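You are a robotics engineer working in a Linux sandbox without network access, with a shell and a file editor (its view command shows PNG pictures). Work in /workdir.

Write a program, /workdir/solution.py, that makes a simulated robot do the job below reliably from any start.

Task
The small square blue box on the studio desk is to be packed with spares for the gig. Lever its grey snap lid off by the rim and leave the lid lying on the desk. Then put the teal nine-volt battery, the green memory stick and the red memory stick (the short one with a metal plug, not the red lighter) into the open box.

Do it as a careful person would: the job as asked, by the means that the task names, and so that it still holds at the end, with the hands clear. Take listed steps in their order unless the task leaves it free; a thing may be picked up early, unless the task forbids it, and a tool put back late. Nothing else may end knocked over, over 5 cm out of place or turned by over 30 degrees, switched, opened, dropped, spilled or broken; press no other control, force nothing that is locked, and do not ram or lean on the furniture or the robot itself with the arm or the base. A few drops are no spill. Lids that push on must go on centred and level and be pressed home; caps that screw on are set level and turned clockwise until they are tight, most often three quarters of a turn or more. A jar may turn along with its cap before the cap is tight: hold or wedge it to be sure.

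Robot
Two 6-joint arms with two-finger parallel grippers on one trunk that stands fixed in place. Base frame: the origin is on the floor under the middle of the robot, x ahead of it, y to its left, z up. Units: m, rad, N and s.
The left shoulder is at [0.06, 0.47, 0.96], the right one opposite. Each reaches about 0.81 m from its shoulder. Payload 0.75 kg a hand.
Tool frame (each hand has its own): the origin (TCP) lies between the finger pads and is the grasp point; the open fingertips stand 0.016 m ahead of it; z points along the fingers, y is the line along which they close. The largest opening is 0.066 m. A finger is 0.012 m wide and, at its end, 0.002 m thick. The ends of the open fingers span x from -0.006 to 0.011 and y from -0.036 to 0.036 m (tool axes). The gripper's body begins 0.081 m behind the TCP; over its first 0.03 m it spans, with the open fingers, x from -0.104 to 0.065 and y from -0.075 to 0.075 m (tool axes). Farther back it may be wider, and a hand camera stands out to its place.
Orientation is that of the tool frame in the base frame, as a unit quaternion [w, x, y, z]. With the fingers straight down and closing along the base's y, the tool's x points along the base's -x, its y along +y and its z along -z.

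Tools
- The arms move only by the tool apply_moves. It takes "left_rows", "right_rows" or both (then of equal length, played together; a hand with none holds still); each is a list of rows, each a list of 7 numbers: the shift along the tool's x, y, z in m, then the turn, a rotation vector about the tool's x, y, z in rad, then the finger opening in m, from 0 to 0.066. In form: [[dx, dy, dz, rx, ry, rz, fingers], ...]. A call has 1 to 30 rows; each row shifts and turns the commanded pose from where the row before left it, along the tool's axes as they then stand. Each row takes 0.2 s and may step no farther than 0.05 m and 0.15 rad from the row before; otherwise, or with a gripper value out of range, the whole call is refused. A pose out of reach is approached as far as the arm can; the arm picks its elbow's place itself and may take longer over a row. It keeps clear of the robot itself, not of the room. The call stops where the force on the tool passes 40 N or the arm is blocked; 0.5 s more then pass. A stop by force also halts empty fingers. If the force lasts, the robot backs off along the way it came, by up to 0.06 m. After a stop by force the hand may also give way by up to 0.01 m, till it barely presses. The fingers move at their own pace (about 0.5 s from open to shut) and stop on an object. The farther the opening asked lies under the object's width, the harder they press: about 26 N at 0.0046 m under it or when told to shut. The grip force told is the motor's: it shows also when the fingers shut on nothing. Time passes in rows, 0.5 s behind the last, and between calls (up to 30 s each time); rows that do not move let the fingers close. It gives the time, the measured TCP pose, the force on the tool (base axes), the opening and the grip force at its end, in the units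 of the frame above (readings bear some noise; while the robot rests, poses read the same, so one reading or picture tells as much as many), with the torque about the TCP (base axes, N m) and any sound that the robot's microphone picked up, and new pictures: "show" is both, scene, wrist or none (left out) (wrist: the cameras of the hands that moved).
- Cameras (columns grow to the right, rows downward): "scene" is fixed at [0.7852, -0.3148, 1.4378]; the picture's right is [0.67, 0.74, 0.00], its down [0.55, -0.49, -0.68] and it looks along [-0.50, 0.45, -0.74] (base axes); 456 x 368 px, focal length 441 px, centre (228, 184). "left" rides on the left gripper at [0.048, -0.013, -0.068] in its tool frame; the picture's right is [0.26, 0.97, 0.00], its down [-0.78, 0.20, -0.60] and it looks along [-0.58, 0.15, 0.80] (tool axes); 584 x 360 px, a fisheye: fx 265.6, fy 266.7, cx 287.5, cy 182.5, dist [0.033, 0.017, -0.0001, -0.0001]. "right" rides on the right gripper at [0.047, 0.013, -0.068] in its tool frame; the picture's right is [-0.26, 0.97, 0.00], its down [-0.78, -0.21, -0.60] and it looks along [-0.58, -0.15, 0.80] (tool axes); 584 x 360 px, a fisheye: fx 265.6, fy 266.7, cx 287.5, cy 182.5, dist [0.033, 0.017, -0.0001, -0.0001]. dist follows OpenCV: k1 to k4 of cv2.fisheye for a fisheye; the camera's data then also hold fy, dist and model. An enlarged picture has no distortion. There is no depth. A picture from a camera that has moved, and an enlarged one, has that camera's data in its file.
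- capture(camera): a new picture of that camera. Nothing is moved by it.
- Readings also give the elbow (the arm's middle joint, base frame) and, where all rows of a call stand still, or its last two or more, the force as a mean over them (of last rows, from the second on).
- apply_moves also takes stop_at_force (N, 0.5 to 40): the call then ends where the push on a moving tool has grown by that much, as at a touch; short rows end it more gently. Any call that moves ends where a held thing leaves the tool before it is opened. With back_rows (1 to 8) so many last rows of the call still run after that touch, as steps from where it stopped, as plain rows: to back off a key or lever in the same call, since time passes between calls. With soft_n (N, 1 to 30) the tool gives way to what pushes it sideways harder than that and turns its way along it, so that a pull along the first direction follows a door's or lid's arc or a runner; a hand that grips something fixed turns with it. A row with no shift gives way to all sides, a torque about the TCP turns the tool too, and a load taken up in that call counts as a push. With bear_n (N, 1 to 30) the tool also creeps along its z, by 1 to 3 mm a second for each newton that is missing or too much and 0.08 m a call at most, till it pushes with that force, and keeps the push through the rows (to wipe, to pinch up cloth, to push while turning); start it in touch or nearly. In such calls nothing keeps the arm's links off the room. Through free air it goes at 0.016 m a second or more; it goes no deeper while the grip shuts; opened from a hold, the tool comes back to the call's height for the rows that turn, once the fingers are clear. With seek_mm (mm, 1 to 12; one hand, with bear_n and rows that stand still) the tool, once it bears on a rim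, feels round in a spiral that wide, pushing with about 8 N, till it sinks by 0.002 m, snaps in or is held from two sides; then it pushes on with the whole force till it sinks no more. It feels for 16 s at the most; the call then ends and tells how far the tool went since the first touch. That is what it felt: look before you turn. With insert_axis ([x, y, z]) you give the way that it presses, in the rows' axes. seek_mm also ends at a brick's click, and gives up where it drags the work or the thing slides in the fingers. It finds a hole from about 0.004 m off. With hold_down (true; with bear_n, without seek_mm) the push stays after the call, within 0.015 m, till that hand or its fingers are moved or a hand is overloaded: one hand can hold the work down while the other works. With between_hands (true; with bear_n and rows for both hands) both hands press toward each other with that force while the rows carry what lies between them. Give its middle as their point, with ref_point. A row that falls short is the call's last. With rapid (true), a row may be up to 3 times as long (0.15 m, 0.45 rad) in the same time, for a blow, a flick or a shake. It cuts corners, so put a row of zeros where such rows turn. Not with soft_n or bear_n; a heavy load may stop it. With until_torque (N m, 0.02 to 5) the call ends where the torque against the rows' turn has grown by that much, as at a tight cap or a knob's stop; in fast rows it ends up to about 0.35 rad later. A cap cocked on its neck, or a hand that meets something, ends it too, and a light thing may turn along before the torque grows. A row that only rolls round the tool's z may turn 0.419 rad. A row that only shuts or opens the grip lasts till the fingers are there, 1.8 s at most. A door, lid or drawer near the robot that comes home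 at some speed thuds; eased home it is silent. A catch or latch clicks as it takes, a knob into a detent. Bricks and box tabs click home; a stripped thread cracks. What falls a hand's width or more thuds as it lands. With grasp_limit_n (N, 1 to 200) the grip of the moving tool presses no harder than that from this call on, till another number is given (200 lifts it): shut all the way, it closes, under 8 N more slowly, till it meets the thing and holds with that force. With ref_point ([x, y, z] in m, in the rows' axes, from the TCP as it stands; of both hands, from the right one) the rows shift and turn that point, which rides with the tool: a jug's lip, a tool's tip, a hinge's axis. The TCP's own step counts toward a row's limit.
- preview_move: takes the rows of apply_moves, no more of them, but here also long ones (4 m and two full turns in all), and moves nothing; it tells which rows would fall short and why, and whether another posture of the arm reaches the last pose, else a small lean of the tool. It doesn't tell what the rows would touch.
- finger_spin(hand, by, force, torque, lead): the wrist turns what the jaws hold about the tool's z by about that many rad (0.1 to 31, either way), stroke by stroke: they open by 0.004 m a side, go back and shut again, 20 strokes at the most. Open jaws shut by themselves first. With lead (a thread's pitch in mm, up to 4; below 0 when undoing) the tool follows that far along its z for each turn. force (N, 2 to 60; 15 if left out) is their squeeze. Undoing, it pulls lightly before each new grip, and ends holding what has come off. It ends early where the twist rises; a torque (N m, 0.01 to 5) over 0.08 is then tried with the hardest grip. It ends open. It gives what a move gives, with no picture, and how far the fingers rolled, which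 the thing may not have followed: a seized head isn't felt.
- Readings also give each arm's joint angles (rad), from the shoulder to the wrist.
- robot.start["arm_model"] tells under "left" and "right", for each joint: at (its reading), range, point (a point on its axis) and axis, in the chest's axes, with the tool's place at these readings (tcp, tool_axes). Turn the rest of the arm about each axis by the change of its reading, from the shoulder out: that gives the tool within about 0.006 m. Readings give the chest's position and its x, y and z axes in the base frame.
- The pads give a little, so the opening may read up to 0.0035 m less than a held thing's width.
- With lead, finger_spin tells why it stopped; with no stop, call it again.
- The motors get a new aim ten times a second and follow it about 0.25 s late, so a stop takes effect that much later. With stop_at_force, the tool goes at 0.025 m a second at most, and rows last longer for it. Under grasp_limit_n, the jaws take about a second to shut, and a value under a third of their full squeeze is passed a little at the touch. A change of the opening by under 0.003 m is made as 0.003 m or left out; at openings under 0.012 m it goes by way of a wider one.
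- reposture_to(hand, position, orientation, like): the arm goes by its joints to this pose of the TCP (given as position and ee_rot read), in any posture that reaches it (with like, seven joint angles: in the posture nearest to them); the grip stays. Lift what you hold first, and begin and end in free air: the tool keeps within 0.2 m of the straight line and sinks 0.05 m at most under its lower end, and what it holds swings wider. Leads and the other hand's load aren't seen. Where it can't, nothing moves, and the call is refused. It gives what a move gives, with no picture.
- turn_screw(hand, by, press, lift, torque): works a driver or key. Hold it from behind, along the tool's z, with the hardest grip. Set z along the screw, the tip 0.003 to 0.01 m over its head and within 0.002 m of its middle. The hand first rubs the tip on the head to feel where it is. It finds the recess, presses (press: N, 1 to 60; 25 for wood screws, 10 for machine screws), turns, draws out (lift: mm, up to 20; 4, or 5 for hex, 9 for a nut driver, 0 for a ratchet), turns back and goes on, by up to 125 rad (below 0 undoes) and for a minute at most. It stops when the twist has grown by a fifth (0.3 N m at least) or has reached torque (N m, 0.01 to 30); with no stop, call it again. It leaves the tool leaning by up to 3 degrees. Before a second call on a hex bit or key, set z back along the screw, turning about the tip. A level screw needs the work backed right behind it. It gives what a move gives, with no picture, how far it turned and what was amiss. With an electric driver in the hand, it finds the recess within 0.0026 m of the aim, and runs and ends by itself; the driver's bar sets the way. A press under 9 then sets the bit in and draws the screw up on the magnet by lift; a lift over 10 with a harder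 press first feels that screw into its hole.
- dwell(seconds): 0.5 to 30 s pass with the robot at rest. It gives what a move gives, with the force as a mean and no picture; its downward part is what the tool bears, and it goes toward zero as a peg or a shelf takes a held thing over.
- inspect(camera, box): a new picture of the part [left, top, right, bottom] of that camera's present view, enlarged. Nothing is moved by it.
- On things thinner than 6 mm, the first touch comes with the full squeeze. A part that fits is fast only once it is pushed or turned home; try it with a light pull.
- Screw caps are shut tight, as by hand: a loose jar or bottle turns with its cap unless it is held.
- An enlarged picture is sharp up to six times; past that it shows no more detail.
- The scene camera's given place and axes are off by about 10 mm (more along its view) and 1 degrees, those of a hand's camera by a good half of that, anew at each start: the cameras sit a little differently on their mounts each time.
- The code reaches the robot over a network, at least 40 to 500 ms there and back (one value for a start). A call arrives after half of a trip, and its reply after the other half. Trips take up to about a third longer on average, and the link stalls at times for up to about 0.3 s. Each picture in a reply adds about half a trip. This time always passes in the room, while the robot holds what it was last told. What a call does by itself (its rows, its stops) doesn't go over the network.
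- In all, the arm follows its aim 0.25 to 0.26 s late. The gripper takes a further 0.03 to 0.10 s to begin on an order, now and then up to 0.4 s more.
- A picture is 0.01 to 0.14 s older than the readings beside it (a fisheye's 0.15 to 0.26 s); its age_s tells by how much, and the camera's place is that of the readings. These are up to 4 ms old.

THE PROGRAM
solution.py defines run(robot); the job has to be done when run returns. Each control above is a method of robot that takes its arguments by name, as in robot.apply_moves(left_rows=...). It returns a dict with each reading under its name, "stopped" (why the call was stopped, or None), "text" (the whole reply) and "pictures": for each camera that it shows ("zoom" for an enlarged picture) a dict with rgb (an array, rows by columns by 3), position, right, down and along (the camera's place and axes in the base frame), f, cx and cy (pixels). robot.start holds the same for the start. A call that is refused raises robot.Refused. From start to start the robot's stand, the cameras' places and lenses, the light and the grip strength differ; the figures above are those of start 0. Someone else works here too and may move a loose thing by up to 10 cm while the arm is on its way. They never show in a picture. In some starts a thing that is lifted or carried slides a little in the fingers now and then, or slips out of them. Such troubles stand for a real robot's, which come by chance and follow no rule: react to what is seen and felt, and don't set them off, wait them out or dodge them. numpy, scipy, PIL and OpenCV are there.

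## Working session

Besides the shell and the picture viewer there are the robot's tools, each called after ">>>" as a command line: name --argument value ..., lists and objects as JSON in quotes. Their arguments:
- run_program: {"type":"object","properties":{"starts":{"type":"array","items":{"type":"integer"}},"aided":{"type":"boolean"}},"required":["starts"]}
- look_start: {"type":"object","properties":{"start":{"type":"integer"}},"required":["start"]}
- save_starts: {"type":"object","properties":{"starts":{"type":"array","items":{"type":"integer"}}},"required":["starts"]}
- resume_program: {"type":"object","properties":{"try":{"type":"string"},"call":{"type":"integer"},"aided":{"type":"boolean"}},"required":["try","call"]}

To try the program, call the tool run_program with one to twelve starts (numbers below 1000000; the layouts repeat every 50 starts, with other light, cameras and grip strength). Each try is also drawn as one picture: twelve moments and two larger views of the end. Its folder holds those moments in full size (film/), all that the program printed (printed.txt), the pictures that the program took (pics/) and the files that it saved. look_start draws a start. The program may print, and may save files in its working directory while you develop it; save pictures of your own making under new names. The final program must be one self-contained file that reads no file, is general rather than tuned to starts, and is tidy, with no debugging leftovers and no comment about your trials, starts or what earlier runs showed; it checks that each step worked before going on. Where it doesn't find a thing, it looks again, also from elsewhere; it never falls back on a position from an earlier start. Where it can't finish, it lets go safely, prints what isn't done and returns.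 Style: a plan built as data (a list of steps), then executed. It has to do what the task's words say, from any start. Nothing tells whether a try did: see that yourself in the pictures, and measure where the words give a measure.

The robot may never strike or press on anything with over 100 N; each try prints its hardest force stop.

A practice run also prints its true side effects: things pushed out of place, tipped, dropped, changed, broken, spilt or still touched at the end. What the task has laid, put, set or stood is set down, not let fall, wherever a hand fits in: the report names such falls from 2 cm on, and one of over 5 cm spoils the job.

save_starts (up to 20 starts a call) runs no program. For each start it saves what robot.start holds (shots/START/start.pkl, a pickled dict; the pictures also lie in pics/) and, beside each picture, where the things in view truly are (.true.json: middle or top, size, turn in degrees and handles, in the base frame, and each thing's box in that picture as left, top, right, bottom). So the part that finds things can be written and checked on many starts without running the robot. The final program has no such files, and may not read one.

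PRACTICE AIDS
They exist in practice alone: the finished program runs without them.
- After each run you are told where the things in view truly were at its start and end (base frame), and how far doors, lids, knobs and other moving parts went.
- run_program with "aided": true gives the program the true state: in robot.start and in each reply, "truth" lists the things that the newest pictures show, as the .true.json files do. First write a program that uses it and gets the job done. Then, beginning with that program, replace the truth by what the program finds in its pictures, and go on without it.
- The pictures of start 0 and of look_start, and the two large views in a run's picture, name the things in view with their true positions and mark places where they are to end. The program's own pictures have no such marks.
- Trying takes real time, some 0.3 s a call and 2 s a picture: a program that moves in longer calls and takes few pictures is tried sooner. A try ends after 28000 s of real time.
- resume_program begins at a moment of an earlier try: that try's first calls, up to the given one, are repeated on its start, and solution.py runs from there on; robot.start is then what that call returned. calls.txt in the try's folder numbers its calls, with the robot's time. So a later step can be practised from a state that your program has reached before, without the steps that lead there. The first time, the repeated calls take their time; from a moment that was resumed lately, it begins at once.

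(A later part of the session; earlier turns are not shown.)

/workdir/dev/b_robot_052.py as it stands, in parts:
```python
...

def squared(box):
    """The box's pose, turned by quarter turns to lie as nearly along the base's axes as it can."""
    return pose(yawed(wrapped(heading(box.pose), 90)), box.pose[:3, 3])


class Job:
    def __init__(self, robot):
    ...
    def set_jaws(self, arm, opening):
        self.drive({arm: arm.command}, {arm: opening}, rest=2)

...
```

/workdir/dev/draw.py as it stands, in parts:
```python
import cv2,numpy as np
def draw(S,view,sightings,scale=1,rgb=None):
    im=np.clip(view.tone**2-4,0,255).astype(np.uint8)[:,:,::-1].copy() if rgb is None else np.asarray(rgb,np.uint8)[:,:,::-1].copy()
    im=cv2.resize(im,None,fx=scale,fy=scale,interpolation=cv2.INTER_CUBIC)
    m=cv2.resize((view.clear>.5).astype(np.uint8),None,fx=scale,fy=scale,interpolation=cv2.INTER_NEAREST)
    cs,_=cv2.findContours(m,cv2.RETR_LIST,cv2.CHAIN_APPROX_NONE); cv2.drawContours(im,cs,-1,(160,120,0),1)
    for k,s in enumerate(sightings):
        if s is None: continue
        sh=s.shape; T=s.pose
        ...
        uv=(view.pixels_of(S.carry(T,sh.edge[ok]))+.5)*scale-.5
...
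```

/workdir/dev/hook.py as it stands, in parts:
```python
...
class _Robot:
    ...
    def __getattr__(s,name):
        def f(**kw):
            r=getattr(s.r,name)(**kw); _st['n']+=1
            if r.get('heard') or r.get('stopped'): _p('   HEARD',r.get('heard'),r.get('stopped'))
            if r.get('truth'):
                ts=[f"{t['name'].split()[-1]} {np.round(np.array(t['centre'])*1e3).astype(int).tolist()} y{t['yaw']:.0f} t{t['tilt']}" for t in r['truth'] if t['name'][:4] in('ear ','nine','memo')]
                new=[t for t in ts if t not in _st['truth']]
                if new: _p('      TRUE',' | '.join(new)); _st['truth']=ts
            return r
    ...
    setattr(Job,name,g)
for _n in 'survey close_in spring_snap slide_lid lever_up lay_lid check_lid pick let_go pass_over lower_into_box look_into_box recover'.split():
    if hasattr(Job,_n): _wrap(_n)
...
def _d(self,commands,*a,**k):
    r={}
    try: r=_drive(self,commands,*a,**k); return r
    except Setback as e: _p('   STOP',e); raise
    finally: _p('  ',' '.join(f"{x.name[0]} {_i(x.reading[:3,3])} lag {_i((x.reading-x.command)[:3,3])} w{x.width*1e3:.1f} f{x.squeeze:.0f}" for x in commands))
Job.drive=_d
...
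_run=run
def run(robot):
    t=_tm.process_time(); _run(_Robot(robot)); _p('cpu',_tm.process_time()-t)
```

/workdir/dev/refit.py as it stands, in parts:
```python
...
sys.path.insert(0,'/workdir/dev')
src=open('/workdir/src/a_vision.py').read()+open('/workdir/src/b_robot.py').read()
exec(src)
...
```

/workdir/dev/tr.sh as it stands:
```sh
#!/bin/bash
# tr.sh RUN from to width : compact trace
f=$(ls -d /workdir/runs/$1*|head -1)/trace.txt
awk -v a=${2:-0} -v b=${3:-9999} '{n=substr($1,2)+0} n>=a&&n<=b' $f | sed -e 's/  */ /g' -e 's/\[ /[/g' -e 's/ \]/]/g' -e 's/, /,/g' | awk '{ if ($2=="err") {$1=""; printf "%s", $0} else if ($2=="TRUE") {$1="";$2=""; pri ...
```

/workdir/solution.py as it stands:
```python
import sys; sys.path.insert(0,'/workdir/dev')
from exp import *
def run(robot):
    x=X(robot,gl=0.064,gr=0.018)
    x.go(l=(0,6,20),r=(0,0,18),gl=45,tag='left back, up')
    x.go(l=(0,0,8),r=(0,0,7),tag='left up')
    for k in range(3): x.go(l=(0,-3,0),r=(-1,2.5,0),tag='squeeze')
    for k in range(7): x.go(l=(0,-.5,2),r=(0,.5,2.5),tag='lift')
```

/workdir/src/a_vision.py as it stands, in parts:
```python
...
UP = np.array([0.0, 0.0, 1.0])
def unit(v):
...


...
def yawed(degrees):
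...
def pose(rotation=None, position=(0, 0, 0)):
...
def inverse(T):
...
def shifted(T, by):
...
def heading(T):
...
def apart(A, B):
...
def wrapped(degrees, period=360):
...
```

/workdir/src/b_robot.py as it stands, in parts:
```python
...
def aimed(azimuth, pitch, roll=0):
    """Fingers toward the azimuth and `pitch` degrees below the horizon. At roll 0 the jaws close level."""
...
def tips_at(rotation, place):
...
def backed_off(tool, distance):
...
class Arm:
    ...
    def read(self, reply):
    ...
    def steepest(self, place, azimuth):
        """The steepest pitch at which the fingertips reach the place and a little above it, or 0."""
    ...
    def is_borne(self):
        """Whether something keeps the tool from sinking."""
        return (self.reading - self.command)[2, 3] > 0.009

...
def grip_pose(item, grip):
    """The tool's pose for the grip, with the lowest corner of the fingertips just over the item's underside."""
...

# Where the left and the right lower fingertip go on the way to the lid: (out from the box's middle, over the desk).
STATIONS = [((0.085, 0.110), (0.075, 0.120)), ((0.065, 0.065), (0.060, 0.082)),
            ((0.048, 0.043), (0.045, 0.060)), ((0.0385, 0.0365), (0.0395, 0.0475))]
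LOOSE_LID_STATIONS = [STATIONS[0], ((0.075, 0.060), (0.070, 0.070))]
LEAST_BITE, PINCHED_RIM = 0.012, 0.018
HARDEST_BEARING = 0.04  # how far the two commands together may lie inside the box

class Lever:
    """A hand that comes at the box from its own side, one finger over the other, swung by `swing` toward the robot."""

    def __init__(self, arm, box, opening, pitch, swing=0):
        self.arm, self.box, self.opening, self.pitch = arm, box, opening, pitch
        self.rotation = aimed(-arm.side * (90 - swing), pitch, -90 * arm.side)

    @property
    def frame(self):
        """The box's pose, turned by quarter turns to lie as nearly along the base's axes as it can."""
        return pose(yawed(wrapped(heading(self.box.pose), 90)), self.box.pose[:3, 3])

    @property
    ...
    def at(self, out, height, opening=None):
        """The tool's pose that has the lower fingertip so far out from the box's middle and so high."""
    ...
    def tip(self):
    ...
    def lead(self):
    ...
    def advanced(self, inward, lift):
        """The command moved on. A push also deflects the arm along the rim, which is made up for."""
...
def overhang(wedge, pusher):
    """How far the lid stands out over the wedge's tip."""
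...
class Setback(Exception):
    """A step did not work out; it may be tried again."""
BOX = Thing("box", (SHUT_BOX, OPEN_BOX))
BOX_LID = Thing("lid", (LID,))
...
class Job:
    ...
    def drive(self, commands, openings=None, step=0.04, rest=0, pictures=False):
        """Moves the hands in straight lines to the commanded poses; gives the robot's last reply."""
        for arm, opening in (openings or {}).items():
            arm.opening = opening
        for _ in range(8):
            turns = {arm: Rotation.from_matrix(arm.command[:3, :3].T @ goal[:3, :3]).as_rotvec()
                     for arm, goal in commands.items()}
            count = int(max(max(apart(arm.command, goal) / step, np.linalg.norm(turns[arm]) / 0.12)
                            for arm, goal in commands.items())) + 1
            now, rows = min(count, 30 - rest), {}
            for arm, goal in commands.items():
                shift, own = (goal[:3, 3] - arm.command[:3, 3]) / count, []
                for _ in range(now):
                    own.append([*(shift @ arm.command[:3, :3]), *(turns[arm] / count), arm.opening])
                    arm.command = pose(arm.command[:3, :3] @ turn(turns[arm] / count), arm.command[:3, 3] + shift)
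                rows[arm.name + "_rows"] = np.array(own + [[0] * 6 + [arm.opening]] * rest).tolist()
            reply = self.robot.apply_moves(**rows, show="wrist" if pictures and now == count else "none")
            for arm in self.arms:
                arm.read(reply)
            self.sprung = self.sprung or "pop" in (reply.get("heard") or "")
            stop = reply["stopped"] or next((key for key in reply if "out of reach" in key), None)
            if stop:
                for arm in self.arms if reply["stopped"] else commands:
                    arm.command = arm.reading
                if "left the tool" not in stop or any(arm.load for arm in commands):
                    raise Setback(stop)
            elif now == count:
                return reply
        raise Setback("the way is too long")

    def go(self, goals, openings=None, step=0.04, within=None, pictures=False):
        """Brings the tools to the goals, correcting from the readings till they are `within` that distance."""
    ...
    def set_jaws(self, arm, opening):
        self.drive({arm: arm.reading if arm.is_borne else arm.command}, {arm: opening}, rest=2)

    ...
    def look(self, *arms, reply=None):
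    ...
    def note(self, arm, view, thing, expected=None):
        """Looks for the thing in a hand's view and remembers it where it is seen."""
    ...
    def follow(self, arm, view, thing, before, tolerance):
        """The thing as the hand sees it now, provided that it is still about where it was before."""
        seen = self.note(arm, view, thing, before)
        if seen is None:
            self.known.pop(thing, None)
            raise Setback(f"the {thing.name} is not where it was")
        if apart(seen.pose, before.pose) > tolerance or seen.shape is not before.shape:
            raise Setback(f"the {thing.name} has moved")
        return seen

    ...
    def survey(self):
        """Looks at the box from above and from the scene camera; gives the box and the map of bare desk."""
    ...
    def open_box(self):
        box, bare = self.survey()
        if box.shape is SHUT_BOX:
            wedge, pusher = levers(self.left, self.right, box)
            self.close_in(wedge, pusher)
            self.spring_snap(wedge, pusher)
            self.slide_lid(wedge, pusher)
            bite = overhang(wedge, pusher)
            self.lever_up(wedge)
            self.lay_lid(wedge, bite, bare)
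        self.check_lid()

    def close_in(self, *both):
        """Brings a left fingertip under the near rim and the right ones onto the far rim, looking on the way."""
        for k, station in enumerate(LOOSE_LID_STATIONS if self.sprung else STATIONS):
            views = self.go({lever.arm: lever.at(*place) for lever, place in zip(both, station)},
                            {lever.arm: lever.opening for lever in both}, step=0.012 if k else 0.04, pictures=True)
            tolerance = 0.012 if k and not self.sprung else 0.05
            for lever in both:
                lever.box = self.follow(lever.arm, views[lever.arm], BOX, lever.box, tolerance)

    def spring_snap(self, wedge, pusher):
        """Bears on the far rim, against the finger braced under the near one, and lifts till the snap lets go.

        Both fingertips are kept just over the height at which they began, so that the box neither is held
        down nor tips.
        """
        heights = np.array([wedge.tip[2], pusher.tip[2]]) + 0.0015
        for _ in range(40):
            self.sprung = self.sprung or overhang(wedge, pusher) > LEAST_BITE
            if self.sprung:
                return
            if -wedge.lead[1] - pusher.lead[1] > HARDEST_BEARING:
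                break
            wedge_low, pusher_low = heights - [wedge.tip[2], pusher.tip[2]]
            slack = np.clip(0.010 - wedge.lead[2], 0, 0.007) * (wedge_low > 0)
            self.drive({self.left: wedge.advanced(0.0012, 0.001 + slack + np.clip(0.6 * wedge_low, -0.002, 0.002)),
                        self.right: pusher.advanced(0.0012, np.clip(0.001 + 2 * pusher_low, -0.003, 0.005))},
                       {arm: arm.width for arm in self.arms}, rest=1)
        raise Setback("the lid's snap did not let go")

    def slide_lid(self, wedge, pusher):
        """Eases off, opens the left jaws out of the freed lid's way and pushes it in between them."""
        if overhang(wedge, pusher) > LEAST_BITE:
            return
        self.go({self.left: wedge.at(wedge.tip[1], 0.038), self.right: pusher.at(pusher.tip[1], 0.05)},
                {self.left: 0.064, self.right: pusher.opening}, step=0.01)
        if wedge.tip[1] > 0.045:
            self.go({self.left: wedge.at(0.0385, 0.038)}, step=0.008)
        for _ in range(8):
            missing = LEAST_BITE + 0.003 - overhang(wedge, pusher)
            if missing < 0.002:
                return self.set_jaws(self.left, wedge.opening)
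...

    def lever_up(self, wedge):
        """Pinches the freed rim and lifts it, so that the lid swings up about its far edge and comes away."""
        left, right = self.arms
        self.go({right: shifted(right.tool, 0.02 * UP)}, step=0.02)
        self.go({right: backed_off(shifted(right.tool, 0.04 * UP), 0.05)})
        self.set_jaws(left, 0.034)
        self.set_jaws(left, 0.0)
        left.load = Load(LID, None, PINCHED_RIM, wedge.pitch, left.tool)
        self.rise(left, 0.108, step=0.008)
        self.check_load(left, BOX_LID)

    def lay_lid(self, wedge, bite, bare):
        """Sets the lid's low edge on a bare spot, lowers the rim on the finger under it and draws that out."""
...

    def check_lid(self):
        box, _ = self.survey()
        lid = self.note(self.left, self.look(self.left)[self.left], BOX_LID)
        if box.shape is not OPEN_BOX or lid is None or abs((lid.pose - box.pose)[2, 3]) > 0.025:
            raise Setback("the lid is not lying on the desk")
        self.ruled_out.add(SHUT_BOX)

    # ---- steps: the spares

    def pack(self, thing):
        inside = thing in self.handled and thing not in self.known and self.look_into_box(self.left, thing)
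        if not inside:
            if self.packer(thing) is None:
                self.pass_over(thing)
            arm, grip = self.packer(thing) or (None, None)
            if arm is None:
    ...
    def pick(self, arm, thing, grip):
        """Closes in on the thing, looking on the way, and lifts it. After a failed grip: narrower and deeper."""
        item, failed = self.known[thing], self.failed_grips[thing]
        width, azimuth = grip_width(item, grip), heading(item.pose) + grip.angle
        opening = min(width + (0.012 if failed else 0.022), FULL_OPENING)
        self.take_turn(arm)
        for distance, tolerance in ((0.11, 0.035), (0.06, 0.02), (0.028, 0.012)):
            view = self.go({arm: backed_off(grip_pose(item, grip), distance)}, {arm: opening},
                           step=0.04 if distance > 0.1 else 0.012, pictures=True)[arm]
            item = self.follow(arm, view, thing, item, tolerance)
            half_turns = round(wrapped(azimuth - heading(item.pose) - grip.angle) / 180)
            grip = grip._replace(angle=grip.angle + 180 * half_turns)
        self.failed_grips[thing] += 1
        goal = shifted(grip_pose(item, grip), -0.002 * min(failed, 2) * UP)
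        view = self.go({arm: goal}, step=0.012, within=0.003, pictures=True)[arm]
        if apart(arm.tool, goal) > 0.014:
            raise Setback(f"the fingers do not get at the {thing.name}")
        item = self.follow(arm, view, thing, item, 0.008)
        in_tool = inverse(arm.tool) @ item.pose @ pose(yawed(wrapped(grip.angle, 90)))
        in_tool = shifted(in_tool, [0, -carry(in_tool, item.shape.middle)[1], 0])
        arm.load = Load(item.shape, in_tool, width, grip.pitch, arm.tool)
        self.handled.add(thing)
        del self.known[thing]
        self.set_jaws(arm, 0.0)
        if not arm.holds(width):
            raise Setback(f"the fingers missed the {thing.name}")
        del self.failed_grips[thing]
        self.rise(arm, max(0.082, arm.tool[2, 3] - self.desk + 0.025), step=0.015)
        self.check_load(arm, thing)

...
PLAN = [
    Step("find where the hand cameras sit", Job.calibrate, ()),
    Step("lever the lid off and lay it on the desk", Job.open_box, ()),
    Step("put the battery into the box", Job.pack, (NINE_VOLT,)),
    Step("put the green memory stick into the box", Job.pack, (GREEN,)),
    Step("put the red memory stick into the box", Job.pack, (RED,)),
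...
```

```bash
cd /workdir && python3 - <<'E'
s=open('src/b_robot.py').read()
def rep(a,b,n=1):
    global s
    assert s.count(a)==n,(s.count(a),a)
    s=s.replace(a,b)
rep('''# Where the left and the right lower fingertip go on the way to the lid: (out from the box's middle, over the desk).
STATIONS = [((0.085, 0.110), (0.075, 0.120)), ((0.065, 0.065), (0.060, 0.082)),
            ((0.048, 0.043), (0.045, 0.060)), ((0.0385, 0.0365), (0.0395, 0.0475))]
LOOSE_LID_STATIONS = [STATIONS[0], ((0.075, 0.060), (0.070, 0.070))]
''','''# Ways of the left and the right lower fingertip, as (out from the box's middle, over the desk) in mm.
TO_THE_RIMS = np.array([[(85, 110), (75, 120)], [(65, 65), (60, 82)], [(48, 43), (45, 60)],
                        [(38.5, 36.5), (39.5, 47.5)]]) / 1000
OFF_THE_LIP = np.array([[(44, 50), (37, 52)], [(33, 50), (33, 52)], [(33, 62), (33, 64)], [(48, 62), (18, 64)],
                        [(50, 51), (19, 53)], [(63, 34), (21, 53)], [(47, 33), (21, 53)], [(38, 37), (21, 53)]]) / 1000
''')
a=s.index('    def close_in(self, *both):'); b=s.index('    def lever_up(')
s=s[:a]+'''    def close_in(self, *both):
        """Brings a left fingertip under the near rim and the right ones onto the far rim, looking on the way."""
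        for k, places in enumerate(TO_THE_RIMS):
            views = self.go({lever.arm: lever.at(*place) for lever, place in zip(both, places)},
                            {lever.arm: lever.opening for lever in both}, step=0.012 if k else 0.04, pictures=True)
            tolerance = 0.05 if k == 0 else 0.025 if self.sprung else 0.012
            for lever in both:
                lever.box = self.follow(lever.arm, views[lever.arm], BOX, lever.box, tolerance)

    def spring_snap(self, wedge, pusher):
        """Bears on the far rim, against the finger braced under the near one, and lifts till the snap lets go.

        Both fingertips are kept just over the height at which they began, so that the box neither is held
        down nor tips.
        """
        heights = np.array([wedge.tip[2], pusher.tip[2]]) + 0.0015
        while -wedge.lead[1] - pusher.lead[1] < HARDEST_BEARING:
            wedge_low, pusher_low = heights - [wedge.tip[2], pusher.tip[2]]
            slack = np.clip(0.010 - wedge.lead[2], 0, 0.007) * (wedge_low > 0)
            self.drive({self.left: wedge.advanced(0.0012, 0.001 + slack + np.clip(0.6 * wedge_low, -0.002, 0.002)),
                        self.right: pusher.advanced(0.0012, np.clip(0.001 + 2 * pusher_low, -0.003, 0.005))},
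                       {arm: arm.width for arm in self.arms}, rest=1)
            if self.sprung or overhang(wedge, pusher) > LEAST_BITE:
                return
        raise Setback("the lid's snap did not let go")

    def slide_lid(self, wedge, pusher):
        """Brings the sprung lid out over the left fingertip; if it still sits on its lip, it is lifted off that."""
        if overhang(wedge, pusher) < 0.005:
            middle = np.array([(wedge.tip[1] - pusher.tip[1]) / 2, 0])
            for near, far in OFF_THE_LIP:
                self.go({self.left: wedge.at(*near + middle), self.right: pusher.at(*far - middle)},
                        {self.left: wedge.opening, self.right: pusher.opening}, step=0.005)
        for _ in range(5):
            if overhang(wedge, pusher) > LEAST_BITE:
                return
            self.drive({self.right: pusher.advanced(0.003, 0)}, rest=1)
        raise Setback("the lid does not slide")

'''+s[b:]
rep('''            self.spring_snap(wedge, pusher)
''','''            was_sprung, self.sprung = self.sprung, False
            if not was_sprung:
                self.spring_snap(wedge, pusher)
''')
rep('''        return (self.reading - self.command)[2, 3] > 0.009''','''        return (self.reading - self.command)[2, 3] > 0.008''')
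rep('''        self.drive({arm: arm.reading if arm.is_borne else arm.command}, {arm: opening}, rest=2)''','''        self.drive({arm: arm.command}, {arm: opening}, rest=2)''')
rep('''        if apart(seen.pose, before.pose) > tolerance or seen.shape is not before.shape:
''','''        shift, sight = (seen.pose - before.pose)[:3, 3], unit((seen.pose - view.pose)[:3, 3])
        if np.linalg.norm(shift - 0.5 * (shift @ sight) * sight) > tolerance or seen.shape is not before.shape:
''')
a=s.index('        for distance, tolerance in ((0.11, 0.035)'); b=s.index('        in_tool = inverse(arm.tool) @ item.pose @')
s=s[:a]+'''        for distance, tolerance in ((0.11, 0.035), (0.06, 0.02), (0.028, 0.012), (0.012, 0.008), (0, 0.008)):
            self.failed_grips[thing] = failed + (distance < 0.02)
            goal = backed_off(grip_pose(item, grip), distance - 0.002 * min(failed, 2))
            view = self.go({arm: goal}, {arm: opening}, step=0.04 if distance > 0.1 else 0.012,
                           within=None if distance else 0.003, pictures=True)[arm]
            item = self.follow(arm, view, thing, item, tolerance)
            half_turns = round(wrapped(azimuth - heading(item.pose) - grip.angle) / 180)
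            grip = grip._replace(angle=grip.angle + 180 * half_turns)
            if arm.is_borne and (arm.tool - goal)[2, 3] > 0.014:
                raise Setback(f"the fingers do not get at the {thing.name}")
        if arm.is_borne:
            self.go({arm: shifted(arm.tool, 0.001 * UP)})
'''+s[b:]
open('src/b_robot.py','w').write(s)
h=open('dev/hook.py').read()
h=h.replace('''            if r.get('heard') or r.get('stopped')''','''            _st['F']={a:r.get(a+'_ft_force') for a in('left','right')}
            if r.get('heard') or r.get('stopped')''').replace('''f{x.squeeze:.0f}" for x in commands''','''f{x.squeeze:.0f} F{np.linalg.norm(_st['F'][x.name]):.0f}" for x in commands''')
open('dev/hook.py','w').write(h)
open('build.sh','w').write('''#!/bin/bash
cd /workdir; cat src/a_vision.py src/b_robot.py > solution.py; [ "$1" = clean ] || cat dev/hook.py >> solution.py
[ "$1" = lid ] && echo 'PLAN=PLAN[:2]+PLAN[-1:]' >> solution.py
python3 -m py_compile solution.py && wc -l solution.py
''')
E
./build.sh lid
```

```text
1362 solution.py
```

>>> run_program --starts '[26,20,28]' --aided true

```text
start 26: the program ran to its end; ended at 94 s after 49 calls; force stops 0; side effects: none; picture: runs/057_start26/film.png
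truly, at the start (base frame, m): ear plug box middle [0.39, 0.08, 0.771], turned -90.0 degrees; nine volt battery middle [0.43, -0.14, 0.792], turned -90.0 degrees; memory stick middle [0.376, -0.08, 0.787], turned -90.0 degrees; memory stick middle [0.466, -0.07, 0.787], turned -90.0 degrees; laptop lid middle [0.426, -0.191, 0.78], turned to -0.0 degrees (shut 0.0, open 103.0); laptop middle [0.433, -0.191, 0.761], turned -86.0 degrees; ear plug box lid middle [0.39, 0.08, 0.803], turned -90.0 degrees; white adapter lead middle [0.465, 0.027, 0.759]; usb plug middle [0.466, 0.02, 0.754], turned 80.0 degrees; jack plug middle [0.522, 0.006, 0.754], turned 13.0 degrees; usb plug middle [0.574, -0.019, 0.754], turned 38.0 degrees; video adapter middle [0.52, 0.115, 0.755], turned 76.0 degrees; usb hub lead middle [0.628, -0.226, 0.754]; loose usb cable middle [0.56, 0.131, 0.755]; usb hub middle [0.666, -0.07, 0.76], turned -78.0 degrees; lighter middle [0.649, 0.032, 0.757], turned -164.0 degrees
truly, at the end (base frame, m): ear plug box middle [0.393, 0.084, 0.771], turned -90.0 degrees; nine volt battery middle [0.43, -0.14, 0.792], turned -90.0 degrees; memory stick middle [0.376, -0.08, 0.787], turned -90.0 degrees; memory stick middle [0.466, -0.07, 0.787], turned -90.0 degrees; ear plug box lid middle [0.395, 0.202, 0.761], turned -91.0 degrees; laptop lid middle [0.426, -0.191, 0.78], turned to -0.0 degrees (shut 0.0, open 103.0); kick fader middle [0.364, -0.498, 0.815], slid to -0.0 (shut 0.0, open 0.08); laptop middle [0.433, -0.191, 0.761], turned -86.0 degrees; first f key middle [0.414, -0.524, 0.856], turned to -0.0 degrees (shut 0.0, open 4.0); snare fader middle [0.364, -0.533, 0.815], slid to -0.0 (shut 0.0, open 0.08); first g key middle [0.41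, -0.548, 0.855], turned to -0.0 degrees (shut 0.0, open 4.0); first a key middle [0.41, -0.57, 0.855], turned to -0.0 degrees (shut 0.0, open 4.0); red keyboard arp button middle [0.525, -0.501, 0.88], slid to -0.0 (shut 0.0, open 0.002); hats fader middle [0.364, -0.567, 0.815], slid to -0.0 (shut 0.0, open 0.08); first b key middle [0.415, -0.594, 0.856], turned to -0.0 degrees (shut 0.0, open 4.0); bass fader middle [0.364, -0.602, 0.815], slid to -0.0 (shut 0.0, open 0.08)
truly, parts that move: laptop lid turns from 0 (shut) to 103 (open) degrees: -0 at the start, -0 to -0 on the way, -0 at the end; kick fader slides from 0 (shut) to 80 (open) mm: -0 at the start, -0 to -0 on the way, -0 at the end; first f key turns from 0 (shut) to 4 (open) degrees: -0 at the start, -0 to -0 on the way, -0 at the end; snare fader slides from 0 (shut) to 80 (open) mm: -0 at the start, -0 to -0 on the way, -0 at the end; first f sharp key turns from 0 (shut) to 6 (open) degrees: -0 at the start, -0 to -0 on the way, -0 at the end; first g key turns from 0 (shut) to 4 (open) degrees: -0 at the start, -0 to -0 on the way, -0 at the end; first g sharp key turns from 0 (shut) to 6 (open) degrees: -0 at the start, -0 to -0 on the way, -0 at the end; first a key turns from 0 (shut) to 4 (open) degrees: -0 at the start, -0 to -0 on the way, -0 at the end
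Done.

start 20: the program ran to its end; ended at 70 s after 39 calls; force stops 0; side effects: none; picture: runs/057_start20/film.png
truly, at the start (base frame, m): ear plug box middle [0.39, 0.08, 0.771], turned -90.0 degrees; nine volt battery middle [0.43, -0.14, 0.792], turned -90.0 degrees; memory stick middle [0.376, -0.08, 0.787], turned -90.0 degrees; memory stick middle [0.466, -0.07, 0.787], turned -90.0 degrees; ear plug box lid middle [0.39, 0.08, 0.803], turned -90.0 degrees; laptop lid middle [0.426, -0.191, 0.78], turned to -0.0 degrees (shut 0.0, open 103.0); laptop middle [0.433, -0.191, 0.761], turned -86.0 degrees; white adapter lead middle [0.465, 0.027, 0.759]; usb plug middle [0.466, 0.02, 0.754], turned 80.0 degrees; jack plug middle [0.522, 0.006, 0.754], turned 13.0 degrees; video adapter middle [0.52, 0.115, 0.755], turned 76.0 degrees; usb plug middle [0.574, -0.019, 0.754], turned 38.0 degrees; loose usb cable middle [0.56, 0.131, 0.755]; usb plug middle [0.577, 0.265, 0.754], turned -62.0 degrees; usb hub lead middle [0.628, -0.226, 0.754]; usb hub middle [0.666, -0.07, 0.76], turned -78.0 degrees
truly, at the end (base frame, m): ear plug box middle [0.387, 0.076, 0.771], turned -89.0 degrees; nine volt battery middle [0.43, -0.14, 0.792], turned -90.0 degrees; memory stick middle [0.376, -0.08, 0.787], turned -90.0 degrees; memory stick middle [0.466, -0.07, 0.787], turned -90.0 degrees; ear plug box lid middle [0.402, 0.199, 0.761], turned -92.0 degrees; laptop lid middle [0.426, -0.191, 0.78], turned to -0.0 degrees (shut 0.0, open 103.0); kick fader middle [0.364, -0.498, 0.815], slid to -0.0 (shut 0.0, open 0.08); first f key middle [0.414, -0.524, 0.856], turned to -0.0 degrees (shut 0.0, open 4.0); laptop middle [0.433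, -0.191, 0.761], turned -86.0 degrees; snare fader middle [0.364, -0.533, 0.815], slid to -0.0 (shut 0.0, open 0.08); first f sharp key middle [0.434, -0.536, 0.865], turned to -0.0 degrees (shut 0.0, open 6.0); first g key middle [0.41, -0.548, 0.855], turned to -0.0 degrees (shut 0.0, open 4.0); first g sharp key middle [0.434, -0.559, 0.865], turned to -0.0 degrees (shut 0.0, open 6.0); first a key middle [0.41, -0.57, 0.855], turned to -0.0 degrees (shut 0.0, open 4.0); hats fader middle [0.364, -0.567, 0.815], slid to -0.0 (shut 0.0, open 0.08); first a sharp key middle [0.434, -0.581, 0.865], turned to -0.0 degrees (shut 0.0, open 6.0)
truly, parts that move: laptop lid turns from 0 (shut) to 103 (open) degrees: -0 at the start, -0 to -0 on the way, -0 at the end; kick fader slides from 0 (shut) to 80 (open) mm: -0 at the start, -0 to -0 on the way, -0 at the end; first f key turns from 0 (shut) to 4 (open) degrees: -0 at the start, -0 to -0 on the way, -0 at the end; snare fader slides from 0 (shut) to 80 (open) mm: -0 at the start, -0 to -0 on the way, -0 at the end; first f sharp key turns from 0 (shut) to 6 (open) degrees: -0 at the start, -0 to -0 on the way, -0 at the end; first g key turns from 0 (shut) to 4 (open) degrees: -0 at the start, -0 to -0 on the way, -0 at the end; first g sharp key turns from 0 (shut) to 6 (open) degrees: -0 at the start, -0 to -0 on the way, -0 at the end; first a key turns from 0 (shut) to 4 (open) degrees: -0 at the start, -0 to -0 on the way, -0 at the end
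Done.

start 28: the program ran to its end; ended at 204 s after 105 calls; force stops 0; side effects: none; picture: runs/057_start28/film.png
truly, at the start (base frame, m): ear plug box middle [0.44, 0.03, 0.771], turned -90.0 degrees; nine volt battery middle [0.48, -0.19, 0.792], turned -90.0 degrees; memory stick middle [0.426, -0.13, 0.787], turned -90.0 degrees; memory stick middle [0.516, -0.12, 0.787], turned -90.0 degrees; ear plug box lid middle [0.44, 0.03, 0.803], turned -90.0 degrees; white adapter lead middle [0.515, -0.023, 0.759]; usb plug middle [0.516, -0.03, 0.754], turned 80.0 degrees; video adapter middle [0.57, 0.065, 0.755], turned 76.0 degrees; laptop lid middle [0.476, -0.241, 0.78], turned to -0.0 degrees (shut 0.0, open 103.0); loose usb cable middle [0.61, 0.081, 0.755]; jack plug middle [0.572, -0.044, 0.754], turned 13.0 degrees; laptop middle [0.483, -0.241, 0.761], turned -86.0 degrees; usb plug middle [0.627, 0.215, 0.754], turned -62.0 degrees; usb plug middle [0.624, -0.069, 0.754], turned 38.0 degrees; loose audio cable middle [0.702, 0.058, 0.763]; loose usb cable middle [0.703, 0.031, 0.758]
truly, at the end (base frame, m): ear plug box middle [0.459, 0.051, 0.771], turned -90.0 degrees; nine volt battery middle [0.48, -0.19, 0.792], turned -90.0 degrees; memory stick middle [0.426, -0.13, 0.787], turned -90.0 degrees; memory stick middle [0.516, -0.12, 0.787], turned -90.0 degrees; laptop lid middle [0.476, -0.241, 0.78], turned to -0.0 degrees (shut 0.0, open 103.0); laptop middle [0.483, -0.241, 0.761], turned -86.0 degrees; kick fader middle [0.414, -0.548, 0.815], slid to -0.0 (shut 0.0, open 0.08); ear plug box lid middle [0.472, 0.108, 0.781], turned -106.0 degrees; first f key middle [0.464, -0.574, 0.856], turned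 to -0.0 degrees (shut 0.0, open 4.0); snare fader middle [0.414, -0.583, 0.815], slid to -0.0 (shut 0.0, open 0.08); first f sharp key middle [0.484, -0.586, 0.865], turned to -0.0 degrees (shut 0.0, open 6.0); first g key middle [0.46, -0.598, 0.855], turned to -0.0 degrees (shut 0.0, open 4.0); hats fader middle [0.414, -0.617, 0.815], slid to -0.0 (shut 0.0, open 0.08); first g sharp key middle [0.484, -0.609, 0.865], turned to -0.0 degrees (shut 0.0, open 6.0); first a key middle [0.46, -0.62, 0.855], turned to -0.0 degrees (shut 0.0, open 4.0); red keyboard arp button middle [0.575, -0.551, 0.88], slid to -0.0 (shut 0.0, open 0.002)
truly, parts that move: laptop lid turns from 0 (shut) to 103 (open) degrees: -0 at the start, -0 to -0 on the way, -0 at the end; kick fader slides from 0 (shut) to 80 (open) mm: -0 at the start, -0 to -0 on the way, -0 at the end; first f key turns from 0 (shut) to 4 (open) degrees: -0 at the start, -0 to -0 on the way, -0 at the end; snare fader slides from 0 (shut) to 80 (open) mm: -0 at the start, -0 to -0 on the way, -0 at the end; first f sharp key turns from 0 (shut) to 6 (open) degrees: -0 at the start, -0 to -0 on the way, -0 at the end; first g key turns from 0 (shut) to 4 (open) degrees: -0 at the start, -0 to -0 on the way, -0 at the end; hats fader slides from 0 (shut) to 80 (open) mm: -0 at the start, -0 to -0 on the way, -0 at the end; first g sharp key turns from 0 (shut) to 6 (open) degrees: -0 at the start, -0 to -0 on the way, -0 at the end
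lever the lid off and lay it on the desk: the lid does not slide
lever the lid off and lay it on the desk: the lid does not slide
lever the lid off and lay it on the desk: the lid does not slide
lever the lid off and lay it on the desk: the lid is not lying on the desk
lever the lid off and lay it on the desk: the lid is not lying on the desk
Done.
```

```bash
cd /workdir && for s in 26 28; do a=$(grep -m1 'HEARD pop' runs/057_start$s/trace.txt | sed 's/\[\([0-9]*\)\].*/\1/'); dev/tr.sh 057_start$s $((a-1)) $((a+15)) 170 | grep -v -e wide -e near; done; dev/tr.sh 057_start28 40 105 170 | grep -e '==' -e '  T' -e LID | awk '/==/{print last; print} /LID/{print} /  T/{last=$0}' | uniq | head -50
```

```text
  T  box [390,79,773] y-90 t4 | lid [390,82,805] y-90 t4
[21] l 392,117,814 lag -0,9,-5 w45.6 f2 F10 r 388,41,818 lag 1,-9,-22 w18.5 f2 F14
[22] HEARD pop None
  T  box [391,78,775] y-90 t6 | lid [391,83,808] y-90 t6
[22] l 393,117,814 lag 1,9,-4 w45.6 f2 F11 r 390,42,820 lag 3,-9,-16 w18.8 f3 F13
[22] == slide_lid 
  T  box [393,84,771] y-90 t0 | lid [393,84,804] y-90 t0
[23] l 392,128,822 lag -2,1,-9 w44.9 f0 F15 r 394,41,820 lag 3,3,10 w18.1 f0 F7 err 1,2,-2 4,1,4
  T  box [393,82,771] y-90 t0 | lid [393,81,804] y-90 t0
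[24] l 392,120,824 lag 1,6,3 w45.4 f1 F15 r 393,41,817 lag 2,-4,4 w18.3 f1 F24 err 1,5,-0 3,-2,1
  T  box [393,80,771] y-90 t0 | lid [395,81,811] y-90 t2
[25] l 396,119,834 lag -1,9,-14 w45.6 f2 F12 r 395,41,824 lag 2,-10,-26 w18.6 f2 F11 err 4,4,-2 5,-3,-4
  T  lid [392,97,806] y-90 t8
[26] l 393,136,833 lag -1,5,-11 w45.2 f1 F14 r 393,58,831 lag 5,-5,5 w18.2 f1 F22 err 1,6,-3 4,-1,3
  T  box [393,81,771] y-90 t0 | lid [393,98,804] y-90 t5
[27] l 392,136,824 lag 1,6,3 w45.4 f1 F13 r 393,57,820 lag 7,-1,11 w18.2 f1 F8 err 1,4,-1 4,-1,3
  T  lid [393,98,803] y-90 t0
[28] l 391,149,806 lag 2,1,6 w44.9 f0 F5 r 389,56,817 lag -0,-3,-17 w18.1 f0 F21 err -1,3,-2 -0,1,-0
[29] l 389,132,806 lag -1,4,5 w44.9 f0 F11 r 389,56,817 lag -0,-3,-16 w18.1 f0 F20 err -2,2,-0 -0,0,0
  T  lid [394,97,803] y-90 t1
[30] l 393,122,810 lag 0,4,4 w44.9 f0 F12 r 389,56,817 lag -0,-3,-17 w18.1 f0 F22 err 1,2,-1 0,0,0
  T  lid [395,98,804] y-90 t1
[31] r 387,57,817 lag -1,-5,-17 w18.1 f0 F9
  T  lid [395,99,804] y-90 t2
[32] r 385,58,817 lag -1,-6,-17 w18.1 f0 F6
[32] == lever_up 
  T  lid [395,100,804] y-91 t2
[33] r 386,60,837 lag -1,-5,-22 w18.1 f0 F9 err 1,1,-0
  T  lid [395,99,804] y-91 t2
[34] r 393,23,915 lag 2,1,-14 w18.1 f0 F22 err 4,1,6
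  T  box [393,79,771] y-90 t0 | lid [395,94,806] y-91 t5
[35] l 394,121,810 lag 1,3,4 w34.0 f0 F4
  T  box [393,78,772] y-90 t2 | lid [396,92,808] y-90 t8
[36] l 394,120,811 lag 2,2,5 w29.0 f33 F7
  T  box [393,84,771] y-90 t0 | lid [396,91,838] y-91 t32
[37] l 395,120,853 lag -3,2,-10 w19.5 f33 F10 err 1,-0,-1
[37] == lay_lid 

  T  box [441,29,774] y-89 t5 | lid [441,32,806] y-89 t5
[22] l 453,70,823 lag -2,11,-16 w45.7 f2 F12 r 460,-15,834 lag -0,-10,-15 w18.5 f1 F16
[23] HEARD pop None
  T  box [442,29,774] y-89 t5 | lid [442,33,807] y-89 t5
[23] l 454,70,824 lag -0,12,-15 w45.5 f2 F13 r 460,-15,835 lag 1,-10,-11 w18.4 f2 F15
[23] == slide_lid 
  T  box [441,33,771] y-90 t0 | lid [442,33,806] y-90 t3
[24] l 452,83,827 lag -3,3,-16 w45.0 f0 F19 r 459,-18,827 lag 1,3,8 w18.4 f1 F6 err -0,3,-5 -0,-1,0
  T  box [441,33,771] y-89 t0 | lid [442,32,804] y-89 t0
[25] l 454,74,830 lag 1,7,2 w45.4 f0 F18 r 459,-16,826 lag 1,-3,5 w18.4 f1 F22 err 1,5,-2 -0,-2,-0
  T  box [443,31,771] y-90 t0 | lid [445,31,809] y-90 t2
[26] l 456,72,841 lag -2,8,-20 w45.2 f1 F12 r 461,-17,833 lag -2,-9,-27 w18.4 f1 F10 err 3,3,-3 2,-3,-6
  T  box [445,47,771] y-89 t0 | lid [445,47,804] y-90 t0
[27] l 453,88,841 lag -1,4,-16 w45.2 f0 F19 r 458,-1,836 lag -1,-5,-1 w18.2 f0 F20 err 1,5,-3 -2,-2,-3
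  T  lid [446,47,804] y-90 t0
[28] l 453,88,833 lag 2,5,3 w45.2 f1 F8 r 458,-1,827 lag 0,-4,1 w18.4 f1 F20 err 1,2,-0 -1,-1,-1
[29] HEARD snap None
  T  box [446,47,771] y-90 t0
[29] l 450,102,815 lag 2,1,7 w45.0 f0 F6 r 461,-2,827 lag -5,-4,-23 w18.0 f0 F10 err -2,4,-1 2,-1,-1
  T  box [445,46,771] y-90 t0 | lid [446,46,804] y-90 t0
[30] l 450,86,812 lag -1,4,4 w45.0 f0 F16 r 458,-3,827 lag -2,-4,-19 w18.2 f0 F21 err -2,3,-3 -1,-2,-1
  T  box [446,43,771] y-89 t0 | lid [447,43,804] y-89 t0
[31] l 458,83,814 lag 4,11,-1 w45.5 f2 F16 r 460,-5,826 lag 2,-5,3 w18.5 f1 F8 err 6,9,-5 0,-3,-1
  T  box [447,43,771] y-89 t0
[32] r 461,-5,826 lag 5,-8,2 w18.7 f3 F15
  T  lid [448,43,804] y-89 t0
[33] r 461,-5,826 lag 7,-11,2 w19.1 f4 F24
  T  box [448,43,771] y-89 t0
[34] r 461,-4,826 lag 9,-13,2 w19.1 f4 F27
  T  box [449,44,771] y-89 t0 | lid [449,44,804] y-89 t0
[35] r 462,-4,826 lag 12,-16,2 w19.3 f3 F32
  T  box [450,45,771] y-89 t0 | lid [450,45,804] y-89 t0
[36] r 463,-3,826 lag 15,-18,2 w19.3 f4 F34
[36] == recover
  T  box [450,42,771] y-91 t0 | lid [450,42,804] y-91 t0
[37] l 461,84,815 lag 0,-1,1 w45.0 f0 F4 r 463,-3,825 lag 0,0,-1 w40.1 f0 F7
  T  box [449,43,771] y-89 t0 | lid [450,44,804] y-90 t0
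[38] l 457,124,817 lag -4,1,-15 w45.0 f0 F18 r 460,-39,827 lag -3,-1,-20 w40.1 f0 F21 err -2,2,-6 -1,-2,-6

[40] == survey

[43] == close_in 
  T  box [450,44,771] y-89 t0
[47] == slide_lid 
  T  box [456,54,776] y-90 t9 | lid [456,60,809] y-91 t9
[60] == recover
  T  box [454,51,771] y-90 t0 | lid [454,63,803] y-90 t0
[64] == survey
  T  box [454,51,771] y-90 t0 | lid [454,63,803] y-90 t0
[67] == close_in 
  T  box [455,51,771] y-91 t0 | lid [457,63,803] y-91 t0
[71] == slide_lid 
  T  box [459,56,771] y-91 t0
[84] == recover
  T  box [459,51,771] y-90 t0 | lid [472,108,781] y-106 t38
[88] == survey
  T  box [459,51,771] y-90 t0 | lid [472,108,781] y-106 t38
[91] == check_lid
  T  box [459,51,771] y-90 t0 | lid [472,108,781] y-106 t38
[91] == survey
 v094_068 LID wide e0.49 c0.92 s1.00 at 698,90,764 yaw34 lean7 d 232,-20,-4
  T  box [459,51,771] y-90 t0 | lid [472,108,781] y-106 t38
[94] == recover
  T  box [459,51,771] y-90 t0 | lid [472,108,781] y-106 t38
[94] == survey
  T  box [459,51,771] y-90 t0 | lid [472,108,781] y-106 t38
[96] == check_lid
  T  box [459,51,771] y-90 t0 | lid [472,108,781] y-106 t38
[96] == survey
 v099_079 LID wide e0.51 c0.93 s1.00 at 686,86,773 yaw-55 lean7 d 234,-31,5
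  T  box [459,51,771] y-90 t0 | lid [472,108,781] y-106 t38
[99] == recover
  T  box [459,51,771] y-90 t0 | lid [472,108,781] y-106 t38
[99] == survey
  T  box [459,51,771] y-90 t0 | lid [472,108,781] y-106 t38
[101] == check_lid
  T  box [459,51,771] y-90 t0 | lid [472,108,781] y-106 t38
[101] == survey
 v104_090 LID wide e0.57 c0.92 s1.00 at 687,86,771 yaw38 lean8 d 221,-31,4
```

```bash
cd /workdir && grep -h '_LID ' runs/05[0-3]*/trace.txt | awk '{print $3,$4,$5,$6,$10}' | tr '\n' ';'; python3 - <<'E'
s=open('src/b_robot.py').read()
def rep(a,b,n=1):
    global s
    assert s.count(a)==n,(s.count(a),a)
    s=s.replace(a,b)
rep('''OFF_THE_LIP = np.array([[(44, 50), (37, 52)], [(33, 50), (33, 52)], [(33, 62), (33, 64)], [(48, 62), (18, 64)],
                        [(50, 51), (19, 53)], [(63, 34), (21, 53)], [(47, 33), (21, 53)], [(38, 37), (21, 53)]]) / 1000
''','''OFF_THE_LIP = np.array([[(44, 51), (37, 52)], [(32, 51), (32, 52)], [(32, 72), (32, 76)], [(49, 72), (15, 74)],
                        [(50, 53), (16, 56)], [(66, 34), (19, 56)], [(47, 33), (19, 56)], [(37, 37), (19, 56)]]) / 1000
# The way of the shut left fingertips that push a lid which hangs or leans on the box clear of it.
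OVER_THE_BOX = np.array([(-50, 90), (-50, 50), (62, 50), (72, 25), (66, 90)]) / 1000
''')
rep('''            self.sprung = self.sprung or "pop" in (reply.get("heard") or "")
''','''            heard = reply.get("heard") or ""
            self.sprung = (self.sprung or "pop" in heard) and "snap" not in heard
''')
rep('''            self.lay_lid(wedge, bite, bare)
        self.check_lid()
''','''            self.lay_lid(wedge, bite, bare)
        elif not self.lid_lies_on_desk():
            self.sweep_lid_clear()
        if not self.lid_lies_on_desk():
            raise Setback("the lid is not lying on the desk")
        self.ruled_out.add(SHUT_BOX)
''')
a=s.index('    def check_lid(self):'); b=s.index('    # ---- steps: the spares')
s=s[:a]+'''    def sweep_lid_clear(self):
        left, frame = self.left, squared(self.known[BOX].pose)
        rotation = aimed(0, max(left.steepest(frame[:3, 3], 0), 50))
        for k, (out, height) in enumerate(OVER_THE_BOX):
            self.go({left: frame @ tips_at(rotation, [0, out, height])}, {left: 0.002}, step=0.008 if k else 0.03)

    def lid_lies_on_desk(self):
        box, _ = self.survey()
        lid = self.note(self.left, self.look(self.left)[self.left], BOX_LID)
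        if box.shape is OPEN_BOX and lid and lid.edges > 0.65:
            return 0.065 < apart(lid.pose, box.pose) < 0.21 and abs((lid.pose - box.pose)[2, 3]) < 0.025
        self.known.pop(BOX_LID, None)
        return False

'''+s[b:]
rep('''        """The box's pose, turned by quarter turns to lie as nearly along the base's axes as it can."""
        return pose(yawed(wrapped(heading(self.box.pose), 90)), self.box.pose[:3, 3])
''','''        return squared(self.box.pose)
''')
rep('''class Lever:''','''def squared(box):
    """The box's pose, turned by quarter turns to lie as nearly along the base's axes as it can."""
    return pose(yawed(wrapped(heading(box), 90)), box[:3, 3])


class Lever:''')
open('src/b_robot.py','w').write(s)
E
sed -i "s/lay_lid check_lid pick/lay_lid sweep_lid_clear lid_lies_on_desk pick/" dev/hook.py; ./build.sh lid
```

```text
near e0.94 c1.00 s0.94 lean0;near e0.90 c1.00 s1.00 lean2;near e0.94 c1.00 s1.00 lean1;near e0.88 c1.00 s0.96 lean1;near e1.00 c1.00 s0.98 lean0;near e0.93 c1.00 s1.00 lean1;near e0.86 c1.00 s0.81 lean2;near e0.84 c0.98 s0.92 lean2;near e0.97 c1.00 s1.00 lean2;near e0.93 c1.00 s1.00 lean1;near e0.79 c1.00 s1.00 lean1;near e0.95 c1.00 s1.00 lean0;near e0.79 c0.99 s0.88 lean1;near e0.89 c1.00 s0.96 lean1;near e0.79 c1.00 s1.00 lean5;near e0.96 c0.98 s1.00 lean0;near e0.88 c0.99 s1.00 lean3;near e0.96 c1.00 s1.00 lean1;near e0.55 c0.97 s0.87 lean1;wide e0.95 c1.00 s0.82 lean1;near e0.24 c0.97 s1.00 lean3;wide e0.83 c1.00 s1.00 lean1;near e0.96 c0.96 s1.00 lean2;1380 solution.py
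```

>>> resume_program --try "057_start28" --call 90 --aided true

```text
start 28: the program crashed; ended at 173 s after 0 calls; force stops 0; side effects: none; picture: runs/058_start28/film.png
truly, at the start (base frame, m): ear plug box middle [0.44, 0.03, 0.771], turned -90.0 degrees; nine volt battery middle [0.48, -0.19, 0.792], turned -90.0 degrees; memory stick middle [0.426, -0.13, 0.787], turned -90.0 degrees; memory stick middle [0.516, -0.12, 0.787], turned -90.0 degrees; ear plug box lid middle [0.44, 0.03, 0.803], turned -90.0 degrees; white adapter lead middle [0.515, -0.023, 0.759]; usb plug middle [0.516, -0.03, 0.754], turned 80.0 degrees; video adapter middle [0.57, 0.065, 0.755], turned 76.0 degrees; laptop lid middle [0.476, -0.241, 0.78], turned to -0.0 degrees (shut 0.0, open 103.0); loose usb cable middle [0.61, 0.081, 0.755]; jack plug middle [0.572, -0.044, 0.754], turned 13.0 degrees; laptop middle [0.483, -0.241, 0.761], turned -86.0 degrees; usb plug middle [0.627, 0.215, 0.754], turned -62.0 degrees; usb plug middle [0.624, -0.069, 0.754], turned 38.0 degrees; loose audio cable middle [0.702, 0.058, 0.763]; loose usb cable middle [0.703, 0.031, 0.758]
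truly, at the end (base frame, m): ear plug box middle [0.459, 0.051, 0.771], turned -90.0 degrees; nine volt battery middle [0.48, -0.19, 0.792], turned -90.0 degrees; memory stick middle [0.426, -0.13, 0.787], turned -90.0 degrees; memory stick middle [0.516, -0.12, 0.787], turned -90.0 degrees; ear plug box lid middle [0.472, 0.108, 0.781], turned -106.0 degrees; white adapter lead middle [0.515, -0.023, 0.759]; usb plug middle [0.516, -0.03, 0.754], turned 80.0 degrees; video adapter middle [0.57, 0.065, 0.755], turned 76.0 degrees; laptop lid middle [0.476, -0.241, 0.78], turned to -0.0 degrees (shut 0.0, open 103.0); loose usb cable middle [0.61, 0.081, 0.755]; laptop middle [0.483, -0.241, 0.761], turned -86.0 degrees; jack plug middle [0.572, -0.044, 0.754], turned 13.0 degrees; kick fader middle [0.414, -0.548, 0.815], slid to -0.0 (shut 0.0, open 0.08); usb plug middle [0.627, 0.215, 0.754], turned -62.0 degrees; usb plug middle [0.624, -0.069, 0.754], turned 38.0 degrees; first f key middle [0.464, -0.574, 0.856], turned to -0.0 degrees (shut 0.0, open 4.0)
truly, parts that move: laptop lid turns from 0 (shut) to 103 (open) degrees: -0 at the start, -0 to -0 on the way, -0 at the end; kick fader slides from 0 (shut) to 80 (open) mm: -0 at the start, -0 to -0 on the way, -0 at the end; first f key turns from 0 (shut) to 4 (open) degrees: -0 at the start, -0 to -0 on the way, -0 at the end; snare fader slides from 0 (shut) to 80 (open) mm: -0 at the start, -0 to -0 on the way, -0 at the end; first f sharp key turns from 0 (shut) to 6 (open) degrees: -0 at the start, -0 to -0 on the way, -0 at the end; first g key turns from 0 (shut) to 4 (open) degrees: -0 at the start, -0 to -0 on the way, -0 at the end; hats fader slides from 0 (shut) to 80 (open) mm: -0 at the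 start, -0 to -0 on the way, -0 at the end
Traceback (most recent call last):
  File "solution.py", line 1379, in run
    t=_tm.process_time(); _run(_Robot(robot)); _p('cpu',_tm.process_time()-t)
                          ~~~~^^^^^^^^^^^^^^^
  File "solution.py", line 1304, in run
    job = Job(robot)
  File "solution.py", line 821, in __init__
    self.left, self.right = self.arms = Arm("left", robot.start), Arm("right", robot.start)
                                                                  ~~~^^^^^^^^^^^^^^^^^^^^^^
  File "solution.py", line 548, in __init__
    self.mount = inverse(self.reading) @ View(start["pictures"][name]).pose
                                              ~~~~~~~~~~~~~~~~~^^^^^^
KeyError: 'right'
```

```bash
cd /workdir && python3 - <<'E'
h=open('dev/hook.py').read()
h=h.replace('''def run(robot):
    t=''','''def run(robot):
    pics=robot.start.get('pictures') or {}; robot.start['pictures']=pics
    for c in('left','right'):
        if c not in pics: pics[c]=robot.capture(camera=c)['pictures'][c]
    t=''')
open('dev/hook.py','w').write(h)
E
./build.sh lid
```

```text
1383 solution.py
```

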